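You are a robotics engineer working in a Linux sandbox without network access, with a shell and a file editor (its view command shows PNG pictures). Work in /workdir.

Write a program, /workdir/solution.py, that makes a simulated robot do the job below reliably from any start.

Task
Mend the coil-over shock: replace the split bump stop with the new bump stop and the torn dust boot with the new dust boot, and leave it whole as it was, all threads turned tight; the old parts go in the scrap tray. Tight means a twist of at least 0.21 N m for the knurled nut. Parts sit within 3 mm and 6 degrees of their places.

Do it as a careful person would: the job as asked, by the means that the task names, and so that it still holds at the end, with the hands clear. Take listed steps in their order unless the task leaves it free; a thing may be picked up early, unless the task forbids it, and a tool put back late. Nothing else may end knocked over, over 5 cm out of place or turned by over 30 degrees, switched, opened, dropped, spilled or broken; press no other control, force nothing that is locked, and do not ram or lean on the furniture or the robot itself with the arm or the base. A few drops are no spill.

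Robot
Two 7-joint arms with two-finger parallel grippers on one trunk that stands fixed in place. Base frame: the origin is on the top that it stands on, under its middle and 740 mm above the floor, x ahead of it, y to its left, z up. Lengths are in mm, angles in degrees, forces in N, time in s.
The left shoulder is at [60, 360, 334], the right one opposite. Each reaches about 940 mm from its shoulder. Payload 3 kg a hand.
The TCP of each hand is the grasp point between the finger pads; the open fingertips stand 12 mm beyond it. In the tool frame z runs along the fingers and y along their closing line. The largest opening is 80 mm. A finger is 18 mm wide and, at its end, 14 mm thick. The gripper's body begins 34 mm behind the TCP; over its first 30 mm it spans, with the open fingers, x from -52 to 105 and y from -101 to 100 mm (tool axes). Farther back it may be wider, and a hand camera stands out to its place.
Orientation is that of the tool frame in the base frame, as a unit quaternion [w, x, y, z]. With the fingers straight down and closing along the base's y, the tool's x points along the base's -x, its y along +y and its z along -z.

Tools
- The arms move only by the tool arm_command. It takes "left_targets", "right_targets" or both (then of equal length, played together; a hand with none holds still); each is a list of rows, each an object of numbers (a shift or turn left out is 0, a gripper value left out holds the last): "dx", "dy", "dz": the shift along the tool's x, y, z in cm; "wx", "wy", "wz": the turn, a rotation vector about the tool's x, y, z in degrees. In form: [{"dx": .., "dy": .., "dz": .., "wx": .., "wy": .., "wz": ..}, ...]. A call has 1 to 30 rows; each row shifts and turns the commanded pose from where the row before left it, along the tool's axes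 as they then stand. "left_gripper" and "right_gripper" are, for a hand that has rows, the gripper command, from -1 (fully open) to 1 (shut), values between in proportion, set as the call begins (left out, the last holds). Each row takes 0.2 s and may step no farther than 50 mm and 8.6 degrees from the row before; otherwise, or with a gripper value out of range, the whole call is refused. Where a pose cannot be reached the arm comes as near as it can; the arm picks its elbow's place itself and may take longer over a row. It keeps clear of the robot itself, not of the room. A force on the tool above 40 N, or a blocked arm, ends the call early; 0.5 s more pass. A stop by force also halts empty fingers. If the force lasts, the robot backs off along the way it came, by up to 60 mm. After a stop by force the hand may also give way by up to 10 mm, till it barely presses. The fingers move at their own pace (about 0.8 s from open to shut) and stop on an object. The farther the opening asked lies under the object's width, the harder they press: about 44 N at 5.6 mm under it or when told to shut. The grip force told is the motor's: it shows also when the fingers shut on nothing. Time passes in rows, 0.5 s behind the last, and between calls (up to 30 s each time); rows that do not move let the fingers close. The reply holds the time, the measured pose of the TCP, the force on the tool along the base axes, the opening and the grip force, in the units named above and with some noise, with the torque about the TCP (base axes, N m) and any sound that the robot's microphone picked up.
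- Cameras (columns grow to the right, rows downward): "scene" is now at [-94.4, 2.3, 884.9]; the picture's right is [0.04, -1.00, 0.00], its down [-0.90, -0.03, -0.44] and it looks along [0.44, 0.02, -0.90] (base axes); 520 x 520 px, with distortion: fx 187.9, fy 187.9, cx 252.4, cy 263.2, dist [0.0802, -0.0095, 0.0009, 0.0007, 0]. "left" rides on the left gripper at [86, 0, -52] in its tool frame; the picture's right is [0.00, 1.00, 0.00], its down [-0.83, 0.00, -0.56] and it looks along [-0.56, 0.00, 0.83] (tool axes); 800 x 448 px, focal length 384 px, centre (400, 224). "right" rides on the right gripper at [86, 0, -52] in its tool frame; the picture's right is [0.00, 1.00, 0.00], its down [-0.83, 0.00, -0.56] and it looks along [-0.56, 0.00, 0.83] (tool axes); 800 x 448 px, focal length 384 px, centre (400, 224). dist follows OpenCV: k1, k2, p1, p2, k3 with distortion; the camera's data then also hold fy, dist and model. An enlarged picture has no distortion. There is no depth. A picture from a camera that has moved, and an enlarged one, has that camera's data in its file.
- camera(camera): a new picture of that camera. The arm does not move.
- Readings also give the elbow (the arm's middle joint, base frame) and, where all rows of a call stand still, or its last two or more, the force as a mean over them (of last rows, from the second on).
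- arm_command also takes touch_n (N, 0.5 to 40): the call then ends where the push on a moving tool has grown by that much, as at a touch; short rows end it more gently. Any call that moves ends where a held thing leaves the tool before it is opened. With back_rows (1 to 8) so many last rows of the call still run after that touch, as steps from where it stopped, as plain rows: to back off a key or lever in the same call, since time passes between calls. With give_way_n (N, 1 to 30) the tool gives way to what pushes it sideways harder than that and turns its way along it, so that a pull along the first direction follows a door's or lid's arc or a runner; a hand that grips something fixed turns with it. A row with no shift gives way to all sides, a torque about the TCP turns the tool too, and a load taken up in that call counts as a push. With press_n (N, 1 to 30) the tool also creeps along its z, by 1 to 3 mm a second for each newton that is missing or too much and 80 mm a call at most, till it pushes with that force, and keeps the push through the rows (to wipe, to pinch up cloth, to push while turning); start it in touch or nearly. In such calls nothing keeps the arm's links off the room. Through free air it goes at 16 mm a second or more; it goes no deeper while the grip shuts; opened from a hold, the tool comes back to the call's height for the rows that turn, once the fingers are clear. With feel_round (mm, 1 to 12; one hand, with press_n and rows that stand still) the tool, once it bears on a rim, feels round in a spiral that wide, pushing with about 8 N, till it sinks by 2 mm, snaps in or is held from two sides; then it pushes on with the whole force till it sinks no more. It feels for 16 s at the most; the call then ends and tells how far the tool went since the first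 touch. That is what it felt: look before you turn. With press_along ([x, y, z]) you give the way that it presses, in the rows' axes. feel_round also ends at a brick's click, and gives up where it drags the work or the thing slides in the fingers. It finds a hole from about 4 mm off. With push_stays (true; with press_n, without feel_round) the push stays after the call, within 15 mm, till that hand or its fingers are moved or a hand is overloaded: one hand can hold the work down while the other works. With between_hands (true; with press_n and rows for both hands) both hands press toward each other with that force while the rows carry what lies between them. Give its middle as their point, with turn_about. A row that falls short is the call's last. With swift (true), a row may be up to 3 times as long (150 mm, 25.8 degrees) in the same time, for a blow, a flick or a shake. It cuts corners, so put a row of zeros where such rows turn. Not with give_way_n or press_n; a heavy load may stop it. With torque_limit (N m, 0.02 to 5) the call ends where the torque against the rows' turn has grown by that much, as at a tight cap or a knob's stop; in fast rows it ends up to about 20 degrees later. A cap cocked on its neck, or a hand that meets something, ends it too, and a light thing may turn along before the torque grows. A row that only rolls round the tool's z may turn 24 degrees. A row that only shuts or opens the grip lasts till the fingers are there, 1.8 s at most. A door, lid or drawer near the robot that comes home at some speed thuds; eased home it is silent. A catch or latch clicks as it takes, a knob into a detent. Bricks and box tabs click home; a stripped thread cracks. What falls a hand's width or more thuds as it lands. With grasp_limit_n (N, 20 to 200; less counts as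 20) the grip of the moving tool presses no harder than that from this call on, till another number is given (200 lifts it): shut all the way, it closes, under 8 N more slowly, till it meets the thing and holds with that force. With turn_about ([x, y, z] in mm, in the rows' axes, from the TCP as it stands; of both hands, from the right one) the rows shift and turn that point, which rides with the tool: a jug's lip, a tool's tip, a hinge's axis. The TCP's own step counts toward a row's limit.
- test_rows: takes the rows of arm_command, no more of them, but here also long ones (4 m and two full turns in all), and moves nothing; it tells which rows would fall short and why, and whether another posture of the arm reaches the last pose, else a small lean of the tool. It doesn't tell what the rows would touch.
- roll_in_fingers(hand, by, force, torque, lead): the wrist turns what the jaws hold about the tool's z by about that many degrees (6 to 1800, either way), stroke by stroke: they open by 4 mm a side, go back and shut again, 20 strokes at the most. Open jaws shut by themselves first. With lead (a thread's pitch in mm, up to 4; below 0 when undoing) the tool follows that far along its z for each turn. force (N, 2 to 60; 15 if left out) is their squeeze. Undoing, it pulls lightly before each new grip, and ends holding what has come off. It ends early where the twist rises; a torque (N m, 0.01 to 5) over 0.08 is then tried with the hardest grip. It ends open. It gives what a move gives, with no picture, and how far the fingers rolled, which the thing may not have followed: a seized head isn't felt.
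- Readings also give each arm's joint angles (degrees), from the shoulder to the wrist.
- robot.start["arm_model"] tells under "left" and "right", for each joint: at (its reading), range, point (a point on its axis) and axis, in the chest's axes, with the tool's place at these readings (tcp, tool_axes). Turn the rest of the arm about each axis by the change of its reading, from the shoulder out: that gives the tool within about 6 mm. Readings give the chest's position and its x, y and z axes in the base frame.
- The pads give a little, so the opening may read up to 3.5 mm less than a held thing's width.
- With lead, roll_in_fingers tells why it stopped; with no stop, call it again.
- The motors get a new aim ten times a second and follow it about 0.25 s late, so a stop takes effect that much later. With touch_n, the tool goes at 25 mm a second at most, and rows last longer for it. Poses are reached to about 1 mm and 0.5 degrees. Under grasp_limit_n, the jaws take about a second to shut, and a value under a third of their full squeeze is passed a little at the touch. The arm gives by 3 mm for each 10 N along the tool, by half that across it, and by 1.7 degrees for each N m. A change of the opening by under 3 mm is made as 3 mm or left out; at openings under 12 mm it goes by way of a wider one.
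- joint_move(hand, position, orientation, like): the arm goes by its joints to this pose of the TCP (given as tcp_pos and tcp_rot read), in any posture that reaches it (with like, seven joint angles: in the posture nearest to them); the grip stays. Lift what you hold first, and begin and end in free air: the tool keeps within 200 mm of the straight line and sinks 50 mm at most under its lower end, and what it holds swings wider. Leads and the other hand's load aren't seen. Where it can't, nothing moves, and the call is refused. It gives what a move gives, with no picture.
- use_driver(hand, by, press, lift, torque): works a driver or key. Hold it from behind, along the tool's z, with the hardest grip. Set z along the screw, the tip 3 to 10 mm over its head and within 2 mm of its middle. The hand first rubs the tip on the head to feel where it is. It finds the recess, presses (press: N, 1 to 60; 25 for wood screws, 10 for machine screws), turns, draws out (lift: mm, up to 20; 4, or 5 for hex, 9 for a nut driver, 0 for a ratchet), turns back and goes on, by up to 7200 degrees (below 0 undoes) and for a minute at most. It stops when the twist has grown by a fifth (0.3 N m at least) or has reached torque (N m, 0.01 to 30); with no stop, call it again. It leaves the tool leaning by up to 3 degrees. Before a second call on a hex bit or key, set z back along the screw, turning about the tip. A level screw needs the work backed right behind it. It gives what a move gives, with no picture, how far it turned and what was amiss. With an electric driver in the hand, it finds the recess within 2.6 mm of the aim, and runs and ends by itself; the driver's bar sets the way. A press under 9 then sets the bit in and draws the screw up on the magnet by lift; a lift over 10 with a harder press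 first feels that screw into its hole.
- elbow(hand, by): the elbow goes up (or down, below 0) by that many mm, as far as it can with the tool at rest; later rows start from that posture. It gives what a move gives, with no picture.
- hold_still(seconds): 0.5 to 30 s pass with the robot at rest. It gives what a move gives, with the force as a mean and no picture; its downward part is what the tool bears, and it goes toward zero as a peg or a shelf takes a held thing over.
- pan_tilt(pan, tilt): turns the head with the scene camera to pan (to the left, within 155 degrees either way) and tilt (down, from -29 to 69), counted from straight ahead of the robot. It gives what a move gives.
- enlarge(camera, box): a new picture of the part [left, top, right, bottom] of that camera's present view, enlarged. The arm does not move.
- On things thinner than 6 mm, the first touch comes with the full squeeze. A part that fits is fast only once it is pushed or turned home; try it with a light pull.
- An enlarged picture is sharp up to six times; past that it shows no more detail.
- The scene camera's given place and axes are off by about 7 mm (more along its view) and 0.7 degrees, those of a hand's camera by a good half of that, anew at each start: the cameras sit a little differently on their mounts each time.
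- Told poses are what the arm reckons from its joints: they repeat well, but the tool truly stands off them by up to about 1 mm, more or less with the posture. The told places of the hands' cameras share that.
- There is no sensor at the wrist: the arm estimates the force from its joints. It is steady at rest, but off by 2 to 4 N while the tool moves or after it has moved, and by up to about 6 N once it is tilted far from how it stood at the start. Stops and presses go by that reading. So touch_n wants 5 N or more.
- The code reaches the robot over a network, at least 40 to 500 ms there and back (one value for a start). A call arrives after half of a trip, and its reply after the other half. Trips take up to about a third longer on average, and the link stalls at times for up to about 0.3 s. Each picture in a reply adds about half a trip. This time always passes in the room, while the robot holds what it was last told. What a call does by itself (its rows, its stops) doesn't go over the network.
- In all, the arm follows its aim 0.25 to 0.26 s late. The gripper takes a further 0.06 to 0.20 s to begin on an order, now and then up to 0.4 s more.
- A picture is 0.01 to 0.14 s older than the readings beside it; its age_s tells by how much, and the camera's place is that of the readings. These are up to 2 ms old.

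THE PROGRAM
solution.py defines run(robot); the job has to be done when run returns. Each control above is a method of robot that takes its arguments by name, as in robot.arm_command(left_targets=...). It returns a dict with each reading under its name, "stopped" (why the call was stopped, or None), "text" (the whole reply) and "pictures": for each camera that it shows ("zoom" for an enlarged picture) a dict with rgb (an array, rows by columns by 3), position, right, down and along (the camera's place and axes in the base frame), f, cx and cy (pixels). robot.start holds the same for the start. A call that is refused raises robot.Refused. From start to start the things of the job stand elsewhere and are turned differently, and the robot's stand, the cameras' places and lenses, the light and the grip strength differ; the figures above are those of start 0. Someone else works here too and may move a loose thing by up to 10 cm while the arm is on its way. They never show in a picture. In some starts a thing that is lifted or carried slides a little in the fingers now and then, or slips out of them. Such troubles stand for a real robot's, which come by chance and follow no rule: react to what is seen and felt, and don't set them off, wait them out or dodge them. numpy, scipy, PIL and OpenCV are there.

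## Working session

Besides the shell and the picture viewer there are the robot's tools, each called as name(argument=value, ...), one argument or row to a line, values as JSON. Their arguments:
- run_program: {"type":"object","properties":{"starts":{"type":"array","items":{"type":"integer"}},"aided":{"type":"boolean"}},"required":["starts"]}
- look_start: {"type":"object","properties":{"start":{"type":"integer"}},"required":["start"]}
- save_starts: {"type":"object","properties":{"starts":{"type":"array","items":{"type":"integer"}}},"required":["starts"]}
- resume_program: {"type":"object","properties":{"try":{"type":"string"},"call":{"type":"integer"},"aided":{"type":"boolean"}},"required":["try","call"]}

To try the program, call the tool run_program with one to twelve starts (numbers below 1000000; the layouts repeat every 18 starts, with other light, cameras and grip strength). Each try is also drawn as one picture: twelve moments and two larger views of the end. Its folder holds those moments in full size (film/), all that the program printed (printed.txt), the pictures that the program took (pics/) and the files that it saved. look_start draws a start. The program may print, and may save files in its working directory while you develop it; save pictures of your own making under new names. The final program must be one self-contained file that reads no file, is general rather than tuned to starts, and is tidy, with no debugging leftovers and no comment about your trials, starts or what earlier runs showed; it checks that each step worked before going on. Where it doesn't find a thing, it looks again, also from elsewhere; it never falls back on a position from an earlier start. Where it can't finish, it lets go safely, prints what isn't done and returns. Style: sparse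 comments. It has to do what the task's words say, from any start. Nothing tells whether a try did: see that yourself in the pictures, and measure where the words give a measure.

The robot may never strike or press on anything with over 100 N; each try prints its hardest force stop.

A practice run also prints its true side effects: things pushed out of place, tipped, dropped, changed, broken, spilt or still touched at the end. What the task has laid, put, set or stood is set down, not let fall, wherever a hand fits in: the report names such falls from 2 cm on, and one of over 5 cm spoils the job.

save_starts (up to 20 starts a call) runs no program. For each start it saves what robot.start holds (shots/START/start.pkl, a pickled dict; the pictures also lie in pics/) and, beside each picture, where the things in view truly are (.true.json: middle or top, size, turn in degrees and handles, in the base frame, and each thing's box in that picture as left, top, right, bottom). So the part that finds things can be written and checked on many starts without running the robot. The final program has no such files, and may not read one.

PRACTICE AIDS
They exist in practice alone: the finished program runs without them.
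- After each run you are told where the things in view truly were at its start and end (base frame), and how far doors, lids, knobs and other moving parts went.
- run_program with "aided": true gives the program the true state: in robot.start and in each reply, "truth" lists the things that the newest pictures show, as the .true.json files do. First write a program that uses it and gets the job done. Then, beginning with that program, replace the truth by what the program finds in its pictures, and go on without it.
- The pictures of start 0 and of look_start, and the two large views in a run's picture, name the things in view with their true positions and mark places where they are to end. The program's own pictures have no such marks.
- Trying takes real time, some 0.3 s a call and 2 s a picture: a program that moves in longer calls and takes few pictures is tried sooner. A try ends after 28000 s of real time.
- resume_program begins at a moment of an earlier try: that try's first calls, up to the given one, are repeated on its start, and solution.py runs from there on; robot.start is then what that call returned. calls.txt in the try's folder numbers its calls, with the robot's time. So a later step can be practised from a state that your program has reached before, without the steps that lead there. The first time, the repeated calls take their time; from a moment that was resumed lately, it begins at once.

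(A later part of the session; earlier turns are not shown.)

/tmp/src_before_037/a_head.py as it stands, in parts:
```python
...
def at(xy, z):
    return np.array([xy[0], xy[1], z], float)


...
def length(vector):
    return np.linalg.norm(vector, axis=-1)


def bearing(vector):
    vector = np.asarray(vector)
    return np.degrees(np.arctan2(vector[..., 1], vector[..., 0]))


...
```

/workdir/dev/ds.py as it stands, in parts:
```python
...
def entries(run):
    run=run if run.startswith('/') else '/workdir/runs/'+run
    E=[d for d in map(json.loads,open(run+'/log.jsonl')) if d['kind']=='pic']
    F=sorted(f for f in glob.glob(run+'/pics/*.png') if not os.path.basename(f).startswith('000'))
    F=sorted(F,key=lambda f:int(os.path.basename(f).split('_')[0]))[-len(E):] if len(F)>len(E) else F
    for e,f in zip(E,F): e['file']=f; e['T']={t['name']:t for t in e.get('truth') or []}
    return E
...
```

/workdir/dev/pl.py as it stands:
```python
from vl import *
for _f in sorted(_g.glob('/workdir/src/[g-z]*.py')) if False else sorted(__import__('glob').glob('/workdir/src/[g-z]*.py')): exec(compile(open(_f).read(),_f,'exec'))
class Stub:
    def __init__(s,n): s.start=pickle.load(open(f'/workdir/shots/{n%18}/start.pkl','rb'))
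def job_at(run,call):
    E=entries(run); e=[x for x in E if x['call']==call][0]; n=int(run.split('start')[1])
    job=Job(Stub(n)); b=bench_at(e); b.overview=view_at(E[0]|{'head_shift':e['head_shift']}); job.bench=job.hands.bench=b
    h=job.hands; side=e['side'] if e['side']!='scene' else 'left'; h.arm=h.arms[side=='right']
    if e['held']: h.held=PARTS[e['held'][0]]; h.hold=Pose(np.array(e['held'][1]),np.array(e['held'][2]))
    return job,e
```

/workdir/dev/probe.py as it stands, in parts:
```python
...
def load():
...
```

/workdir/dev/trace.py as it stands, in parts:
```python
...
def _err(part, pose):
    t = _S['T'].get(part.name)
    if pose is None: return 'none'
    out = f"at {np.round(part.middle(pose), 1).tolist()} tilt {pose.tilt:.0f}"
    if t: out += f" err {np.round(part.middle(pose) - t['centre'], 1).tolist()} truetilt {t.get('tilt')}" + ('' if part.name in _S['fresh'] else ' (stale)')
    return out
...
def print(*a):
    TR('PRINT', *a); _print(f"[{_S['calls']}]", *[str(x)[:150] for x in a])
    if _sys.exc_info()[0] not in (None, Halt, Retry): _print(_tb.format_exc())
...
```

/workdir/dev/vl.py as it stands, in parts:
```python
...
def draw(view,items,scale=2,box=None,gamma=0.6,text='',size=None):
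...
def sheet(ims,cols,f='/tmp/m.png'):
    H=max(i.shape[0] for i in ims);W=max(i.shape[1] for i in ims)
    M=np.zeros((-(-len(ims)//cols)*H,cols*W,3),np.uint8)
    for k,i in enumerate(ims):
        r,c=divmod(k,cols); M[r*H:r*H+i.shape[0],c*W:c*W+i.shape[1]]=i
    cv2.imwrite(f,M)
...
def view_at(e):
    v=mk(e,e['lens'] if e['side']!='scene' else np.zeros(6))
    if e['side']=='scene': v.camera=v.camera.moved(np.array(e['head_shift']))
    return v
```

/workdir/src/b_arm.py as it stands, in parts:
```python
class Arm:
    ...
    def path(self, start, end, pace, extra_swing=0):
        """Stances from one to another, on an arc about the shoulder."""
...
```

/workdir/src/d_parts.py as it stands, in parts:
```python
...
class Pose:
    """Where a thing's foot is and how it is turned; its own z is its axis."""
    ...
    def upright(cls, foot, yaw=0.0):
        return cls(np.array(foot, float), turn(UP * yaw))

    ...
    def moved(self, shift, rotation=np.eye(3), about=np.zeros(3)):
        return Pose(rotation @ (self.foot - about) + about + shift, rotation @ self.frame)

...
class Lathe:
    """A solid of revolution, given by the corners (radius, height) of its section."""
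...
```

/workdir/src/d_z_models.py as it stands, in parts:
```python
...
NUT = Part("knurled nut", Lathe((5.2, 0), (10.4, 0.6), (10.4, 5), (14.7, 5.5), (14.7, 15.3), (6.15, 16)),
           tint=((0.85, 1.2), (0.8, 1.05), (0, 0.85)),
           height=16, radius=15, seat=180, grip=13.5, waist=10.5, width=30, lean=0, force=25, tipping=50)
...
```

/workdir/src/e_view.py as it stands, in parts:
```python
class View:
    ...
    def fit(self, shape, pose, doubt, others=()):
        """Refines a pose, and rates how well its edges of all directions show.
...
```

```bash
cd /workdir/dev; cat > /tmp/a.py <<'P'
import sys; sys.path.insert(0,'/workdir/dev')
from t_hold import *
D=[];V=[]
for run in sorted(os.path.basename(r) for r in glob.glob('/workdir/runs/037_*')):
    L=[json.loads(l) for l in open(f'/workdir/runs/{run}/log.jsonl')]
    C={d['call']:d for d in L if d['kind']=='call'}
    for e in entries(run):
        if e['side']=='scene': continue
        c=C[e['call']]; p=load(e['file'])
        tool=np.array(e['tool']); 
        loc=(np.array(p['position'])-e['tcp'])@tool
        if c[e['side']+'_tcp_pos'] is not None: D.append(np.array(c[e['side']+'_tcp_pos'])-e['tcp'])
        V.append(loc)
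    if run.endswith('30'):
        for k in (344,345,346,347,350,351,353,354): print(k,C[k]['name'],C[k]['left_tcp_pos'],C[k]['left_tcp_rot'],C[k]['t'], C[k]['text'])
V=np.array(V); print(len(V),np.median(V,0),V.std(0),np.percentile(length(V-np.median(V,0)),[50,90,99]))
if D: D=np.array(D); print(len(D),D.std(0),np.percentile(length(D),[50,90,99]))
print({k:v for k,v in p.items() if k!='rgb'})
P
python3 /tmp/a.py
```

```text
344 arm_command [184.6, -122.7, 13.8] [-0.001, 0.679, 0.734, -0.003] 649.1 []
345 camera None None None ['taken']
346 arm_command [184.1, -122.4, 38.4] [-0.001, 0.679, 0.734, -0.003] 651.5 []
347 camera None None None ['taken']
350 hold_still [330.8, 99.3, 229.9] [0.001, -0.471, 0.882, 0.004] 659.4 []
351 camera None None None ['taken']
353 arm_command [358.9, -65.6, 123.9] [-0.005, -0.388, 0.921, -0.003] 663.0 []
354 camera None None None ['taken']
1779 [ 86.17   0.06 -52.67] [60.45 65.93 50.99] [  1.23 222.83 307.61]
{'position': array([210.6, -96.1, 281.7]), 'right': array([ 0.6,  0.8, -0. ]), 'down': array([ 0.66, -0.5 ,  0.56]), 'along': array([ 0.45, -0.34, -0.83]), 'f': 384.0, 'cx': 400.0, 'cy': 224.0, 'age_s': 0.105, 'file': '/workdir/runs/037_start34/pics/559_left.png'}
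```

```bash
cd /workdir/dev; cat ds.py; cat > /tmp/a.py <<'P'
import sys; sys.path.insert(0,'/workdir/dev')
from t_hold import *
np.set_printoptions(precision=4)
for n in (0,1,2,7):
    S=pickle.load(open(f'/workdir/shots/{n}/start.pkl','rb'))
    for side in ('left','right'):
        p=S['pictures'][side]; w,x,y,z=S[side+'_tcp_rot']; R=Rotation.from_quat([x,y,z,w]).as_matrix()
        print(n,side,p['position'],p['down'],(np.array(p['position'])-S[side+'_tcp_pos'])@R,np.array(p['right'])@R,np.array(p['along'])@R)
for run in sorted(os.path.basename(r) for r in glob.glob('/workdir/runs/037_*')):
    V=np.array([(np.array(load(e['file'])['position'])-e['tcp'])@np.array(e['tool']) for e in entries(run) if e['side']!='scene'][:150])
    print(run,np.median(V,0),np.percentile(length(V-np.median(V,0)),[50,75,90,99]).round(2))
P
python3 /tmp/a.py
```

```text
import json,glob,sys,os,numpy as np,cv2
def load(f):
    d={k:(np.array(v) if isinstance(v,list) else v) for k,v in json.load(open(f[:-4]+'.json')).items()}
    d['rgb']=cv2.imread(f)[:,:,::-1].copy(); d['file']=f; return d
def entries(run):
    run=run if run.startswith('/') else '/workdir/runs/'+run
    E=[d for d in map(json.loads,open(run+'/log.jsonl')) if d['kind']=='pic']
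    F=sorted(f for f in glob.glob(run+'/pics/*.png') if not os.path.basename(f).startswith('000'))
    F=sorted(F,key=lambda f:int(os.path.basename(f).split('_')[0]))[-len(E):] if len(F)>len(E) else F
    for e,f in zip(E,F): e['file']=f; e['T']={t['name']:t for t in e.get('truth') or []}
    return E
if __name__=='__main__':
    # ds.py cols scale tagpattern runs...
    import re
    cols,sc,pat=int(sys.argv[1]),float(sys.argv[2]),sys.argv[3]
    S=[e for r in sys.argv[4:] for e in entries(r) if re.search(pat,e['tag'])]
    ims=[cv2.resize(cv2.imread(e['file']),None,fx=sc,fy=sc,interpolation=cv2.INTER_AREA if sc<1 else cv2.INTER_CUBIC) for e in S]
    H=max(i.shape[0] for i in ims);W=max(i.shape[1] for i in ims)
    M=np.zeros((-(-len(ims)//cols)*H,cols*W,3),np.uint8)
    for k,(i,e) in enumerate(zip(ims,S)):
        r,c=divmod(k,cols); M[r*H:r*H+i.shape[0],c*W:c*W+i.shape[1]]=i
        cv2.putText(M,e['file'].split('/')[-3][-7:]+' '+str(e['call'])+' '+e['tag'],(c*W+3,r*H+12),0,0.4,(0,255,0),1)
    cv2.imwrite('/tmp/m.png',M); print(len(S))
0 left [531.5 278.9 506.5] [0.8268 0.0004 0.5624] [ 86.6  -1.  -52.8] [0.0002 1.     0.0003] [-0.5624 -0.0002  0.8268]
0 right [ 520.9 -180.8  505.8] [0.8258 0.0005 0.564 ] [ 86.997    0.7    -51.5741] [ 0.0006  1.     -0.0001] [-0.5623  0.0004  0.8269]
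1 left [374.6 316.  499.7] [ 0.8256 -0.0014  0.5642] [ 86.8   1.3 -52.8] [-0.0018  1.      0.0001] [-0.5642 -0.0012  0.8256]
1 right [ 447.5 -166.4  426.7] [ 0.8253 -0.0016  0.5647] [ 85.6959  -0.0715 -52.1715] [-0.0001  1.      0.0003] [-0.563  -0.0004  0.8264]
2 left [515.  202.  507.7] [0.8263 0.0012 0.5631] [ 86.502  -0.927 -53.2  ] [-0.0013  1.      0.0011] [-0.5632 -0.0015  0.8263]
2 right [ 438.7 -393.8  527.9] [0.8281 0.001  0.5606] [ 87.0081   0.2    -51.8524] [-0.      1.      0.0018] [-0.5639 -0.0014  0.8259]
7 left [501.2 342.1 492.2] [ 0.8255 -0.0009  0.5645] [ 86.9  -1.  -53.2] [-0.0008  1.     -0.0002] [-0.5645 -0.0002  0.8255]
7 right [ 392.9 -210.   436.4] [ 0.8246 -0.0047  0.5658] [ 86.8987   0.255  -51.4731] [ 0.0005  1.     -0.0012] [-0.5641  0.0013  0.8257]
037_start18 [ 86.6527   0.1448 -52.6   ] [0.9  1.15 1.31 1.6 ]
037_start20 [ 86.5146  -0.1594 -52.8173] [1.23 1.47 1.7  1.88]
037_start21 [ 86.2751  -0.2592 -52.5138] [0.9  1.15 1.3  1.6 ]
037_start22 [ 86.5611  24.1376 -51.5886] [167.64 226.46 278.15 409.46]
037_start23 [ 86.226   -0.3144 -52.5872] [1.01 1.24 1.45 1.76]
037_start25 [ 86.9331  -0.0462 -52.6   ] [0.76 1.06 1.31 1.59]
037_start26 [ 86.3094   0.6028 -52.6571] [0.61 0.95 1.32 1.71]
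037_start27 [ 86.0234   0.4373 -52.6338] [0.77 1.31 1.57 1.98]
037_start28 [ 86.5907   0.5685 -52.6898] [0.99 1.28 1.59 1.89]
037_start29 [ 86.5273  -0.5481 -52.6956] [0.69 0.99 1.27 1.6 ]
037_start30 [ 86.2494   0.3896 -52.829 ] [1.19 1.39 1.72 2.26]
037_start34 [ 86.0008  -0.2512 -52.5255] [1.18 1.43 1.6  1.9 ]
```

```bash
cd /workdir/dev; cat > /tmp/a.py <<'P'
import sys; sys.path.insert(0,'/workdir/dev')
from t_hold import *
run='037_start30'
E=[e for e in entries(run) if e['side']!='scene']
for e in E[:36]+[e for e in E if 336<e['call']<376]:
    p=json.load(open(e['file'][:-4]+'.json')); R=np.array(e['tool'])
    C=np.c_[p['right'],p['down'],p['along']]
    M=np.array([[0,1,0],[-0.8261,0,-0.5635],[-0.5635,0,0.8261]]).T
    Rc=C@M.T
    d=np.array(p['position'])-Rc@[86,0,-52]-e['tcp']
    print(e['call'],e['side'][0],np.round(e['tcp']),'%.0f'%bearing(-R[:,0]),'d',d.round(1),'rot',Rotation.from_matrix(Rc@R.T).as_rotvec(degrees=True).round(1),e['tag'][-22:])
P
python3 /tmp/a.py
```

```text
8 r [277. 210. 310.] 31 d [ 0.  -0.9 -0.2] rot [ 0.  -0.  -0.2] prepare/calibrate
10 r [324. 110. 235.] 1 d [-0.3 -0.4 -0.2] rot [-0.   0.   0.1] prepare/calibrate
12 r [325. 110. 235.] 110 d [ 0.3 -1.1 -0.3] rot [-0.1 -0.1 -0.1] prepare/calibrate
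14 r [325. 110. 234.] -139 d [ 0.2 -0.3 -0.6] rot [ 0.2 -0.1 -0.2] prepare/calibrate
16 r [398. 149. 270.] 150 d [ 0.4 -0.7  0.1] rot [ 0.1 -0.  -0. ] prepare/calibrate
20 l [384. 196. 310.] -24 d [0.6 1.2 1. ] rot [-0.1  0.1 -0. ] prepare/calibrate
22 l [330.  99. 235.] 16 d [0.7 0.6 0.8] rot [-0.   0.2 -0.1] prepare/calibrate
24 l [330.  99. 235.] -94 d [1.1 1.3 0.7] rot [ 0.1  0.  -0. ] prepare/calibrate
26 l [330.  99. 235.] 156 d [1.5 0.6 0.7] rot [ 0.1 -0.1 -0.1] prepare/calibrate
30 l [284. 169. 270.] -114 d [0.5 1.1 1. ] rot [-0.   0.  -0.1] prepare/calibrate
40 l [330. 102. 227.] -24 d [0.5 0.9 0.8] rot [ 0.   0.2 -0.1] take_off/inspect
44 l [330. 101. 218.] 126 d [1.5 0.3 0.8] rot [-0.  -0.   0.4] _off/unscrew/round_nut
51 l [330. 101. 218.] 126 d [1.4 0.5 0.7] rot [-0.2 -0.1  0.2] _off/unscrew/round_nut
58 l [331. 101. 218.] 126 d [1.1 0.  0.7] rot [ 0.  -0.1  0. ] _off/unscrew/round_nut
65 l [331. 100. 219.] 126 d [1.  1.3 0.6] rot [-0.1 -0.1  0.1] _off/unscrew/round_nut
72 l [331. 101. 219.] 126 d [0.8 0.2 0.8] rot [-0.1 -0.   0.4] _off/unscrew/round_nut
79 l [331. 101. 218.] 126 d [1.4 0.3 1. ] rot [-0.  -0.   0.3] _off/unscrew/round_nut
88 l [331. 101. 218.] 126 d [1.3 0.3 1. ] rot [ 0.  -0.   0.4] _off/unscrew/round_nut
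97 l [331. 101. 219.] 126 d [1.4 0.2 0.7] rot [-0.  -0.   0.4] _off/unscrew/round_nut
102 l [332. 101. 207.] 56 d [ 0.6 -0.3  0.8] rot [-0.  -0.  -0.2] nscrew/take/check_hold
104 l [331. 101. 219.] 56 d [0.9 0.1 0.7] rot [ 0.   0.1 -0.1] take_off/check_hold
108 l [ 183. -122.  124.] -116 d [1.  1.2 1.5] rot [ 0.  -0.  -0.1] de/set_down/check_hold
109 l [ 183. -122.  124.] -116 d [1.1 1.2 1.6] rot [ 0.1 -0.  -0.1] set_aside/set_down
111 l [ 183. -122.   37.] -116 d [1.2 1.3 0.6] rot [ 0.1 -0.   0.1] de/set_down/check_hold
115 l [ 183. -121.   80.] -116 d [0.9 0.9 0.6] rot [ 0.1 -0.1  0. ] set_aside/set_down
121 l [331. 102. 229.] -113 d [0.9 0.9 0.7] rot [ 0.2 -0.  -0.1] take_off/inspect
126 l [331. 101. 177.] -114 d [0.9 1.1 0.6] rot [ 0.  -0.1  0. ] /grasp/take/check_hold
128 l [331. 100. 224.] -114 d [0.7 1.1 0.8] rot [ 0.2 -0.1 -0. ] take_off/check_hold
132 l [ 331. -214.  129.] -114 d [1.4 1.5 0.4] rot [ 0.1 -0.1 -0.1] de/set_down/check_hold
133 l [ 331. -214.  129.] -114 d [1.4 1.5 0.5] rot [ 0.1 -0.1 -0.1] set_aside/set_down
136 l [ 332. -213.   41.] -114 d [1.1 1.2 0.7] rot [ 0.1 -0.1 -0.1] de/set_down/check_hold
140 l [ 332. -213.  108.] -115 d [1.2 0.8 1.1] rot [ 0. -0. -0.] set_aside/set_down
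144 l [331. 101. 229.] -114 d [1.  1.1 0.6] rot [ 0.2 -0.1  0. ] take_off/inspect
149 l [331. 101. 162.] -114 d [1.2 1.1 0.8] rot [ 0.2 -0.1 -0.1] /grasp/take/check_hold
157 l [332. 100. 257.] -114 d [1.2 1.4 0.8] rot [ 0.1 -0.1 -0.1] ke_off_boot/check_hold
158 l [332. 100. 257.] -114 d [1.2 1.4 0.7] rot [ 0.1 -0.1 -0.1] ake_off/shake_off_boot
339 l [ 183. -121.  215.] -86 d [0.8 1.2 0.6] rot [0.1 0.1 0. ] pick_up
341 l [ 184. -121.   56.] -86 d [1.2 0.8 0.7] rot [0.1 0.  0. ] pick_up
345 l [ 185. -123.   14.] -86 d [0.9 1.3 0.8] rot [ 0.2 -0.  -0.1] /grasp/take/check_hold
347 l [ 184. -122.   38.] -86 d [0.9 0.9 0.7] rot [ 0.2 -0.  -0.1] pick_up/check_hold
351 l [331.  99. 230.] 56 d [0.8 0.2 1. ] rot [-0.1  0.1 -0.1] _on/line_up/check_hold
354 l [359. -66. 124.] 46 d [0.7 1.1 0.8] rot [-0.   0.1 -0.1] de/set_down/check_hold
355 l [359. -66. 124.] 46 d [0.7 1.1 0.7] rot [ 0.   0.1 -0.1] _up/set_aside/set_down
357 l [359. -64.  36.] 45 d [0.5 0.3 0.7] rot [-0.1 -0.1 -0.1] de/set_down/check_hold
361 l [359. -65.  80.] 45 d [0.8 0.2 0.3] rot [-0.   0.2  0. ] _up/set_aside/set_down
365 l [361. -64. 215.] 46 d [0.7 0.  0.6] rot [-0.   0.  -0.1] pick_up
367 l [360. -64.  55.] 45 d [0.7 0.2 1.1] rot [-0.1  0.1  0.1] pick_up
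371 l [360. -65.  15.] 45 d [0.8 0.1 0.4] rot [-0.   0.1  0. ] /grasp/take/check_hold
373 l [360. -65.  40.] 45 d [ 0.7 -0.1  0.9] rot [-0.1  0.   0. ] pick_up/check_hold
```

```bash
cd /workdir/dev; cat > /tmp/a.py <<'P'
import sys; sys.path.insert(0,'/workdir/dev')
from t_hold import *
np.set_printoptions(precision=4)
A=[];B=[];keys={};Ms=[]
for run in sorted(os.path.basename(r) for r in glob.glob('/workdir/runs/037_*')):
    if run.endswith('22'): continue
    for e in entries(run):
        if e['side']=='scene': continue
        p=json.load(open(e['file'][:-4]+'.json')); R=np.array(e['tool']); C=np.c_[p['right'],p['down'],p['along']]
        Ms.append(R.T@C); k=keys.setdefault((run,e['side']),len(keys)); A.append((R,k)); B.append(np.array(p['position'])-e['tcp'])
X=np.zeros((3*len(A),3+3*len(keys)))
for i,(R,k) in enumerate(A): X[3*i:3*i+3,:3]=R; X[3*i:3*i+3,3+3*k:6+3*k]=np.eye(3)
s=np.linalg.lstsq(X,np.concatenate(B),rcond=None)[0]; print('mount',s[:3],'resid',(X@s-np.concatenate(B)).reshape(-1,3).std(0)); print(np.mean(Ms,0)); print(s[3:].reshape(-1,3).std(0),s[3:].reshape(-1,3).mean(0))
ims=[]
for run in ('037_start21','037_start29','037_start34'):
    E=entries(run)
    for i,e in enumerate(E):
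        if e['step'].startswith('screw') and e['tag'].endswith('pick_up') and e['tcp'][2]<70 and 'knurled nut' in e['places']:
            ims.append(draw(view_at(e),[(NUT.shape,Pose(*map(np.array,e['places']['knurled nut'])))][:1],size=420,gamma=0.5,text=run)); 
            n=[x for x in E[i+1:] if x['held']][1]
            ims.append(draw(view_at(n),[(NUT.shape,Pose(np.array(n['held'][1]),np.array(n['held'][2])).moved(np.array(n['tcp']),np.array(n['tool'])))],size=420,gamma=0.5)); break
sheet(ims[::2]+ims[1::2],3)
P
python3 /tmp/a.py
```

```text
mount [ 86.412    0.0026 -52.0075] resid [0.2511 0.2428 0.231 ]
[[-0.0001 -0.8269 -0.5623]
 [ 1.     -0.0001 -0.    ]
 [-0.     -0.5623  0.8269]]
[0.5422 0.5972 0.5259] [0.0874 0.0068 0.2248]
```

View /tmp/m.png

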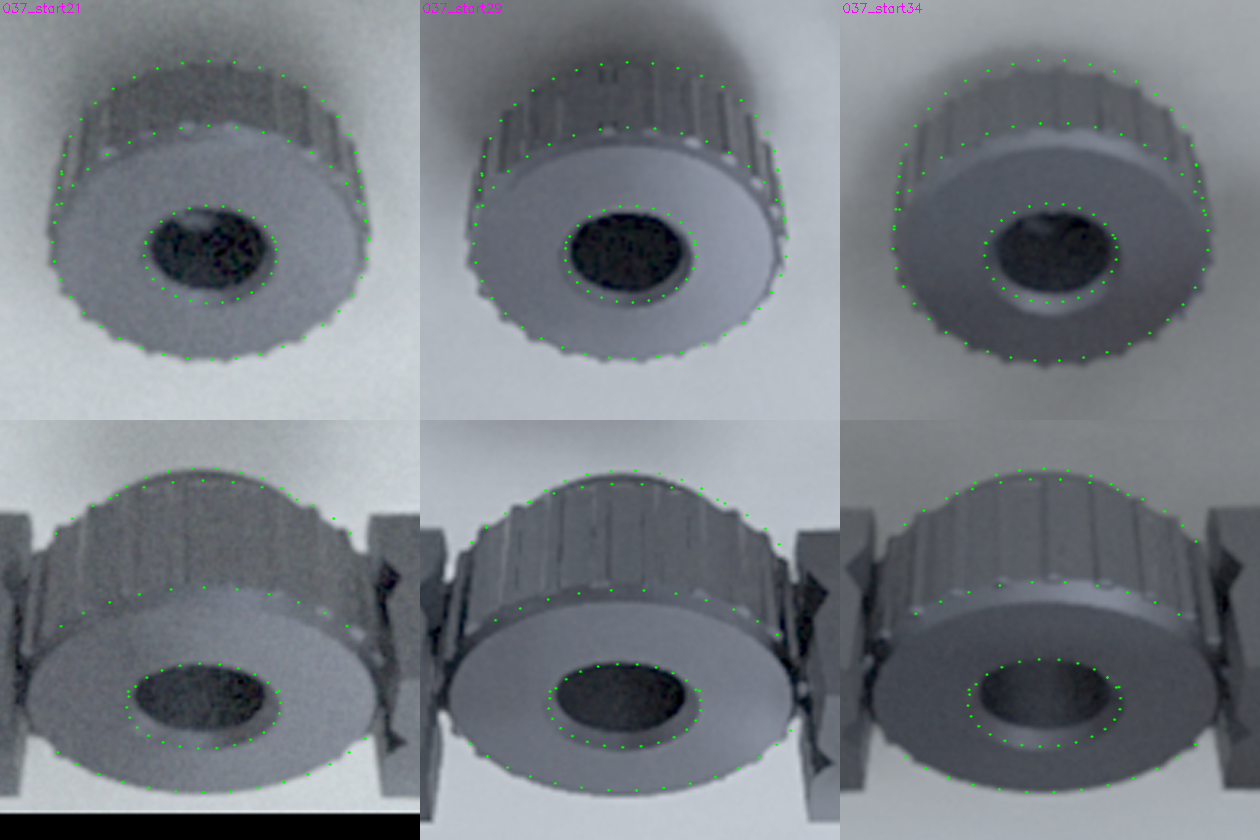

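```bash
cd /workdir/dev; cat > /tmp/a.py <<'P'
import sys; sys.path.insert(0,'/workdir/dev')
from t_hold import *
D=[]
for run in sorted(os.path.basename(r) for r in glob.glob('/workdir/runs/037_*')):
    if run.endswith('22'): continue
    E=entries(run); k=0
    for i,e in enumerate(E[:-1]):
        if not e['step'].startswith('screw') or k>4: continue
        n=E[i+1]
        if e['tag'].endswith('pick_up') and e['tcp'][2]<70 and 'knurled nut' in e['places']:
            p=Pose(*map(np.array,e['places']['knurled nut'])); D.append((view_at(e),Pose.upright(at(p.foot,0)),(2,2,.3,.05,.05,.01))); k+=1
        elif 'check_hold' in e['tag'] and n['held']:
            D.append((view_at(e),Pose(np.array(n['held'][1]),np.array(n['held'][2])).moved(np.array(e['tcp']),np.array(e['tool'])),(3,3,3,1,1,.01))); k+=1
print(len(D))
def shape(v): return Lathe((5.2,0),(v[7],v[8]),(v[7],5),(v[0],v[1]),(v[0],v[2]),(v[3],16),(v[4],16),(v[5],v[6]))
def ev(s,keep=False):
    R=[v.fit(s,p,d) for v,p,d in D]
    if keep:
        for i,(sc,p) in enumerate(R): D[i]=(D[i][0],p,D[i][2])
    return np.mean([r[0] for r in R])
print('old',ev(NUT.shape))
v=np.array([14.7,5.5,15.2,13.8,6.2,5.2,15.1,10.4,0.6]); best=ev(shape(v),True); print(best)
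t0=time.time()
for step in (0.3,0.2,0.1):
    for i in range(9):
        for sg in (1,-1):
            while time.time()-t0<500:
                w=v.copy(); w[i]+=sg*step; s=ev(shape(w))
                if s>best+0.001: best,v=s,w
                else: break
    best=ev(shape(v),True); print(step,best,v,time.time()-t0,flush=True)
P
python3 /tmp/a.py
```

```text
47
old 0.5921694943039928
0.6783783432202153
0.3 0.6980546694483487 [15.   5.8 15.2 13.8  6.2  5.2 15.1 10.4  0.6] 9.15632963180542
0.2 0.7040386777147916 [15.   5.8 15.2 13.8  6.4  5.2 15.1 10.4  0.6] 17.776249885559082
0.1 0.7128609979450906 [15.   5.8 15.1 13.8  6.3  5.2 15.  10.4  0.6] 27.631113529205322
```

```bash
cd /workdir; grep -n -E "choose_(grip|spot) new bump|hold new bump|PRINT|see.*new bump" runs/037_start22/trace.txt | sed -e "s/truetilt/tt/; s/\['[a-z_', ]*'\] //" | cut -d: -f2- | cut -c1-150 | awk 'NR>2 && NR<75' | grep -v "hold.*tilt .. err" | head -52
```

```text
[127 214s]   choose_grip new bump stop right [456.71, 62.1, 19.0, 126.78, 42.0] room 3.68 open 54
[158 253s]   choose_grip new bump stop right [456.71, 62.1, 22.66, 86.78, 58.0] room -6.09 open 54
[210 330s]   choose_grip new bump stop left [456.71, 62.1, 13.74, -26.9, -5.0] room 18.3 open 54
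[214 337s]   see new bump stop 0.68 OK at [458.1, 63.8, 13.0] tilt 0 err [1.1, 0.8, -0.0] tt 0
[214 337s]   choose_grip new bump stop left [458.05, 63.75, 13.74, -26.65, -5.0] room 17.96 open 54
[217 342s]   see new bump stop 0.64 OK at [458.4, 63.2, 13.0] tilt 0 err [1.4, 0.2, 0.0] tt 0
[217 342s]   choose_grip new bump stop left [458.35, 63.22, 13.74, -26.68, -5.0] room 17.49 open 54
[221 352s]   hold new bump stop w 26.0 [-1.68, 0.9, 0.71] lean -5.08 at [459.7, 63.9, 13.2] tilt 0 err [1.7, -0.1, 0.2] tt 0
[223 354s]   hold new bump stop w 26.0 [3.43, 1.37, -3.67] lean -5.27 at [455.1, 66.8, 41.8] tilt 0 err [-2.9, 2.8, 3.8] tt 0
[223 354s]   choose_spot new bump stop left [251.96, 107.47, 13.78, -182.39, -5.27] room 19.65 open 43
[225 362s] PRINT    [225] heard: thud
[226 362s] PRINT Trying again to fit the new bump stop: it slipped out of the fingers
[229 365s]   see new bump stop 0.0 NO none
[231 366s]   see new bump stop 0.0 NO at [330.6, 1.0, 122.7] tilt 0 err [0.6, -224.0, 109.7] tt 180
[233 369s]   see new bump stop 0.0 NO at [330.7, 1.0, 122.3] tilt 0 err [0.7, -224.0, 109.3] tt 180
[234 369s]   see new bump stop 0.57 OK at [330.2, 227.2, 13.0] tilt 180 err [0.2, 2.2, 0.0] tt 180
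[234 369s]   choose_grip new bump stop left [326.12, 221.52, 15.92, -126.16, 51.0] room 5.01 open 43
[239 378s]   see new bump stop 0.52 OK at [330.6, 226.0, 15.7] tilt 176 err [0.6, 1.0, 2.7] tt 180
[239 378s]   choose_grip new bump stop left [326.17, 219.95, 22.66, -126.16, 58.0] room 6.27 open 43
[242 386s]   see new bump stop 0.4 NO at [330.2, 224.7, 13.0] tilt 180 err [0.2, -0.3, -0.0] tt 180
[242 386s] PRINT Trying again to fit the new bump stop: it is not where it was
[245 397s]   see new bump stop 0.59 OK at [331.1, 226.4, 13.0] tilt 180 err [1.1, 1.4, -0.0] tt 180
[245 397s]   choose_grip new bump stop left [326.93, 220.8, 15.92, -126.21, 51.0] room 4.99 open 43
[250 404s]   see new bump stop 0.53 OK at [330.4, 225.1, 17.1] tilt 177 err [0.4, 0.1, 4.1] tt 180
[250 404s]   choose_grip new bump stop left [325.96, 218.95, 22.66, -126.46, 58.0] room 7.06 open 43
[253 412s]   see new bump stop 0.4 OK at [330.3, 226.6, 13.3] tilt 171 err [0.3, 1.6, 0.3] tt 180
[253 412s]   choose_grip new bump stop left [326.04, 220.67, 15.92, -126.63, 51.0] room 5.56 open 43
[257 425s]   hold new bump stop w 26.0 [-1.79, 0.15, 11.66] lean -137.03 at [330.4, 227.2, 7.7] tilt 172 err [1.4, 2.2, -5.3] tt 180
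[259 426s]   hold new bump stop w 26.0 [1.32, 0.15, 9.79] lean -136.89 at [330.6, 227.6, 35.8] tilt 172 err [1.6, 2.6, -2.2] tt 180
[259 426s]   choose_spot new bump stop left [196.41, 88.97, 26.22, -253.24, -20.0] room 31.45 open 43
[263 452s]   hold new bump stop w 26.0 [-0.83, -0.57, 9.04] lean -136.77 at [196.6, 89.3, 127.6] tilt 137 err [-0.4, 2.3, -2.4] tt 129
[269 456s]   hold new bump stop w 26.0 [-1.29, -0.77, 9.69] lean -136.76 at [195.8, 92.7, 38.3] tilt 117 err [-0.2, 3.7, -1.7] tt 109
[276 467s]   see new bump stop 0.47 OK at [198.3, 83.8, 17.0] tilt 91 err [0.3, 0.8, 2.0] tt 90
[276 467s]   choose_grip new bump stop left [198.9, 81.87, 16.99, -73.8, 9.0] room 21.89 open 54
[281 482s]   see new bump stop 0.56 OK at [198.2, 85.3, 17.1] tilt 92 err [0.2, 2.3, 2.1] tt 90
[281 482s]   choose_grip new bump stop left [198.79, 83.35, 17.12, -73.69, 9.0] room 21.42 open 54
[283 485s]   see new bump stop 0.53 OK at [198.1, 83.9, 14.7] tilt 90 err [0.1, 0.9, -0.3] tt 90
[283 485s]   choose_grip new bump stop left [198.64, 81.97, 14.74, -73.82, 9.0] room 22.12 open 54
[289 506s]   choose_spot new bump stop left [195.76, 87.99, 16.75, -73.24, 20.0] room 29.67 open 43
[300 534s]   see new bump stop 0.48 OK at [195.0, 94.1, 14.1] tilt 90 err [1.0, 1.1, -0.9] tt 90
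[300 534s]   choose_grip new bump stop left [195.59, 92.15, 14.27, -73.5, 9.0] room 18.78 open 54
[305 551s]   see new bump stop 0.57 OK at [195.3, 94.5, 15.0] tilt 93 err [1.3, 1.5, -0.0] tt 90
[305 551s]   choose_grip new bump stop left [195.85, 92.54, 15.07, -73.42, 9.0] room 18.59 open 54
[307 554s]   see new bump stop 0.51 OK at [194.7, 93.9, 14.7] tilt 90 err [0.7, 0.9, -0.3] tt 90
[307 554s]   choose_grip new bump stop left [195.3, 91.96, 14.65, -73.56, 9.0] room 18.74 open 54
[313 576s]   choose_spot new bump stop left [255.08, 104.2, 14.96, -92.39, 10.0] room 27.13 open 43
[324 604s]   see new bump stop 0.49 OK at [255.2, 106.8, 15.3] tilt 90 err [0.2, 0.8, 0.3] tt 90
[324 604s]   choose_grip new bump stop left [255.09, 104.76, 15.25, -93.82, 9.0] room 25.96 open 54
[328 610s]   see new bump stop 0.54 OK at [255.5, 107.3, 15.9] tilt 92 err [0.5, 1.3, 0.9] tt 90
[328 610s]   choose_grip new bump stop left [255.44, 105.27, 15.98, -93.7, 9.0] room 25.8 open 54
[330 618s]   see new bump stop 0.5 OK at [255.0, 107.0, 16.2] tilt 90 err [0.0, 1.0, 1.2] tt 90
[330 618s]   choose_grip new bump stop left [254.97, 105.02, 16.24, -93.81, 9.0] room 25.74 open 54
```

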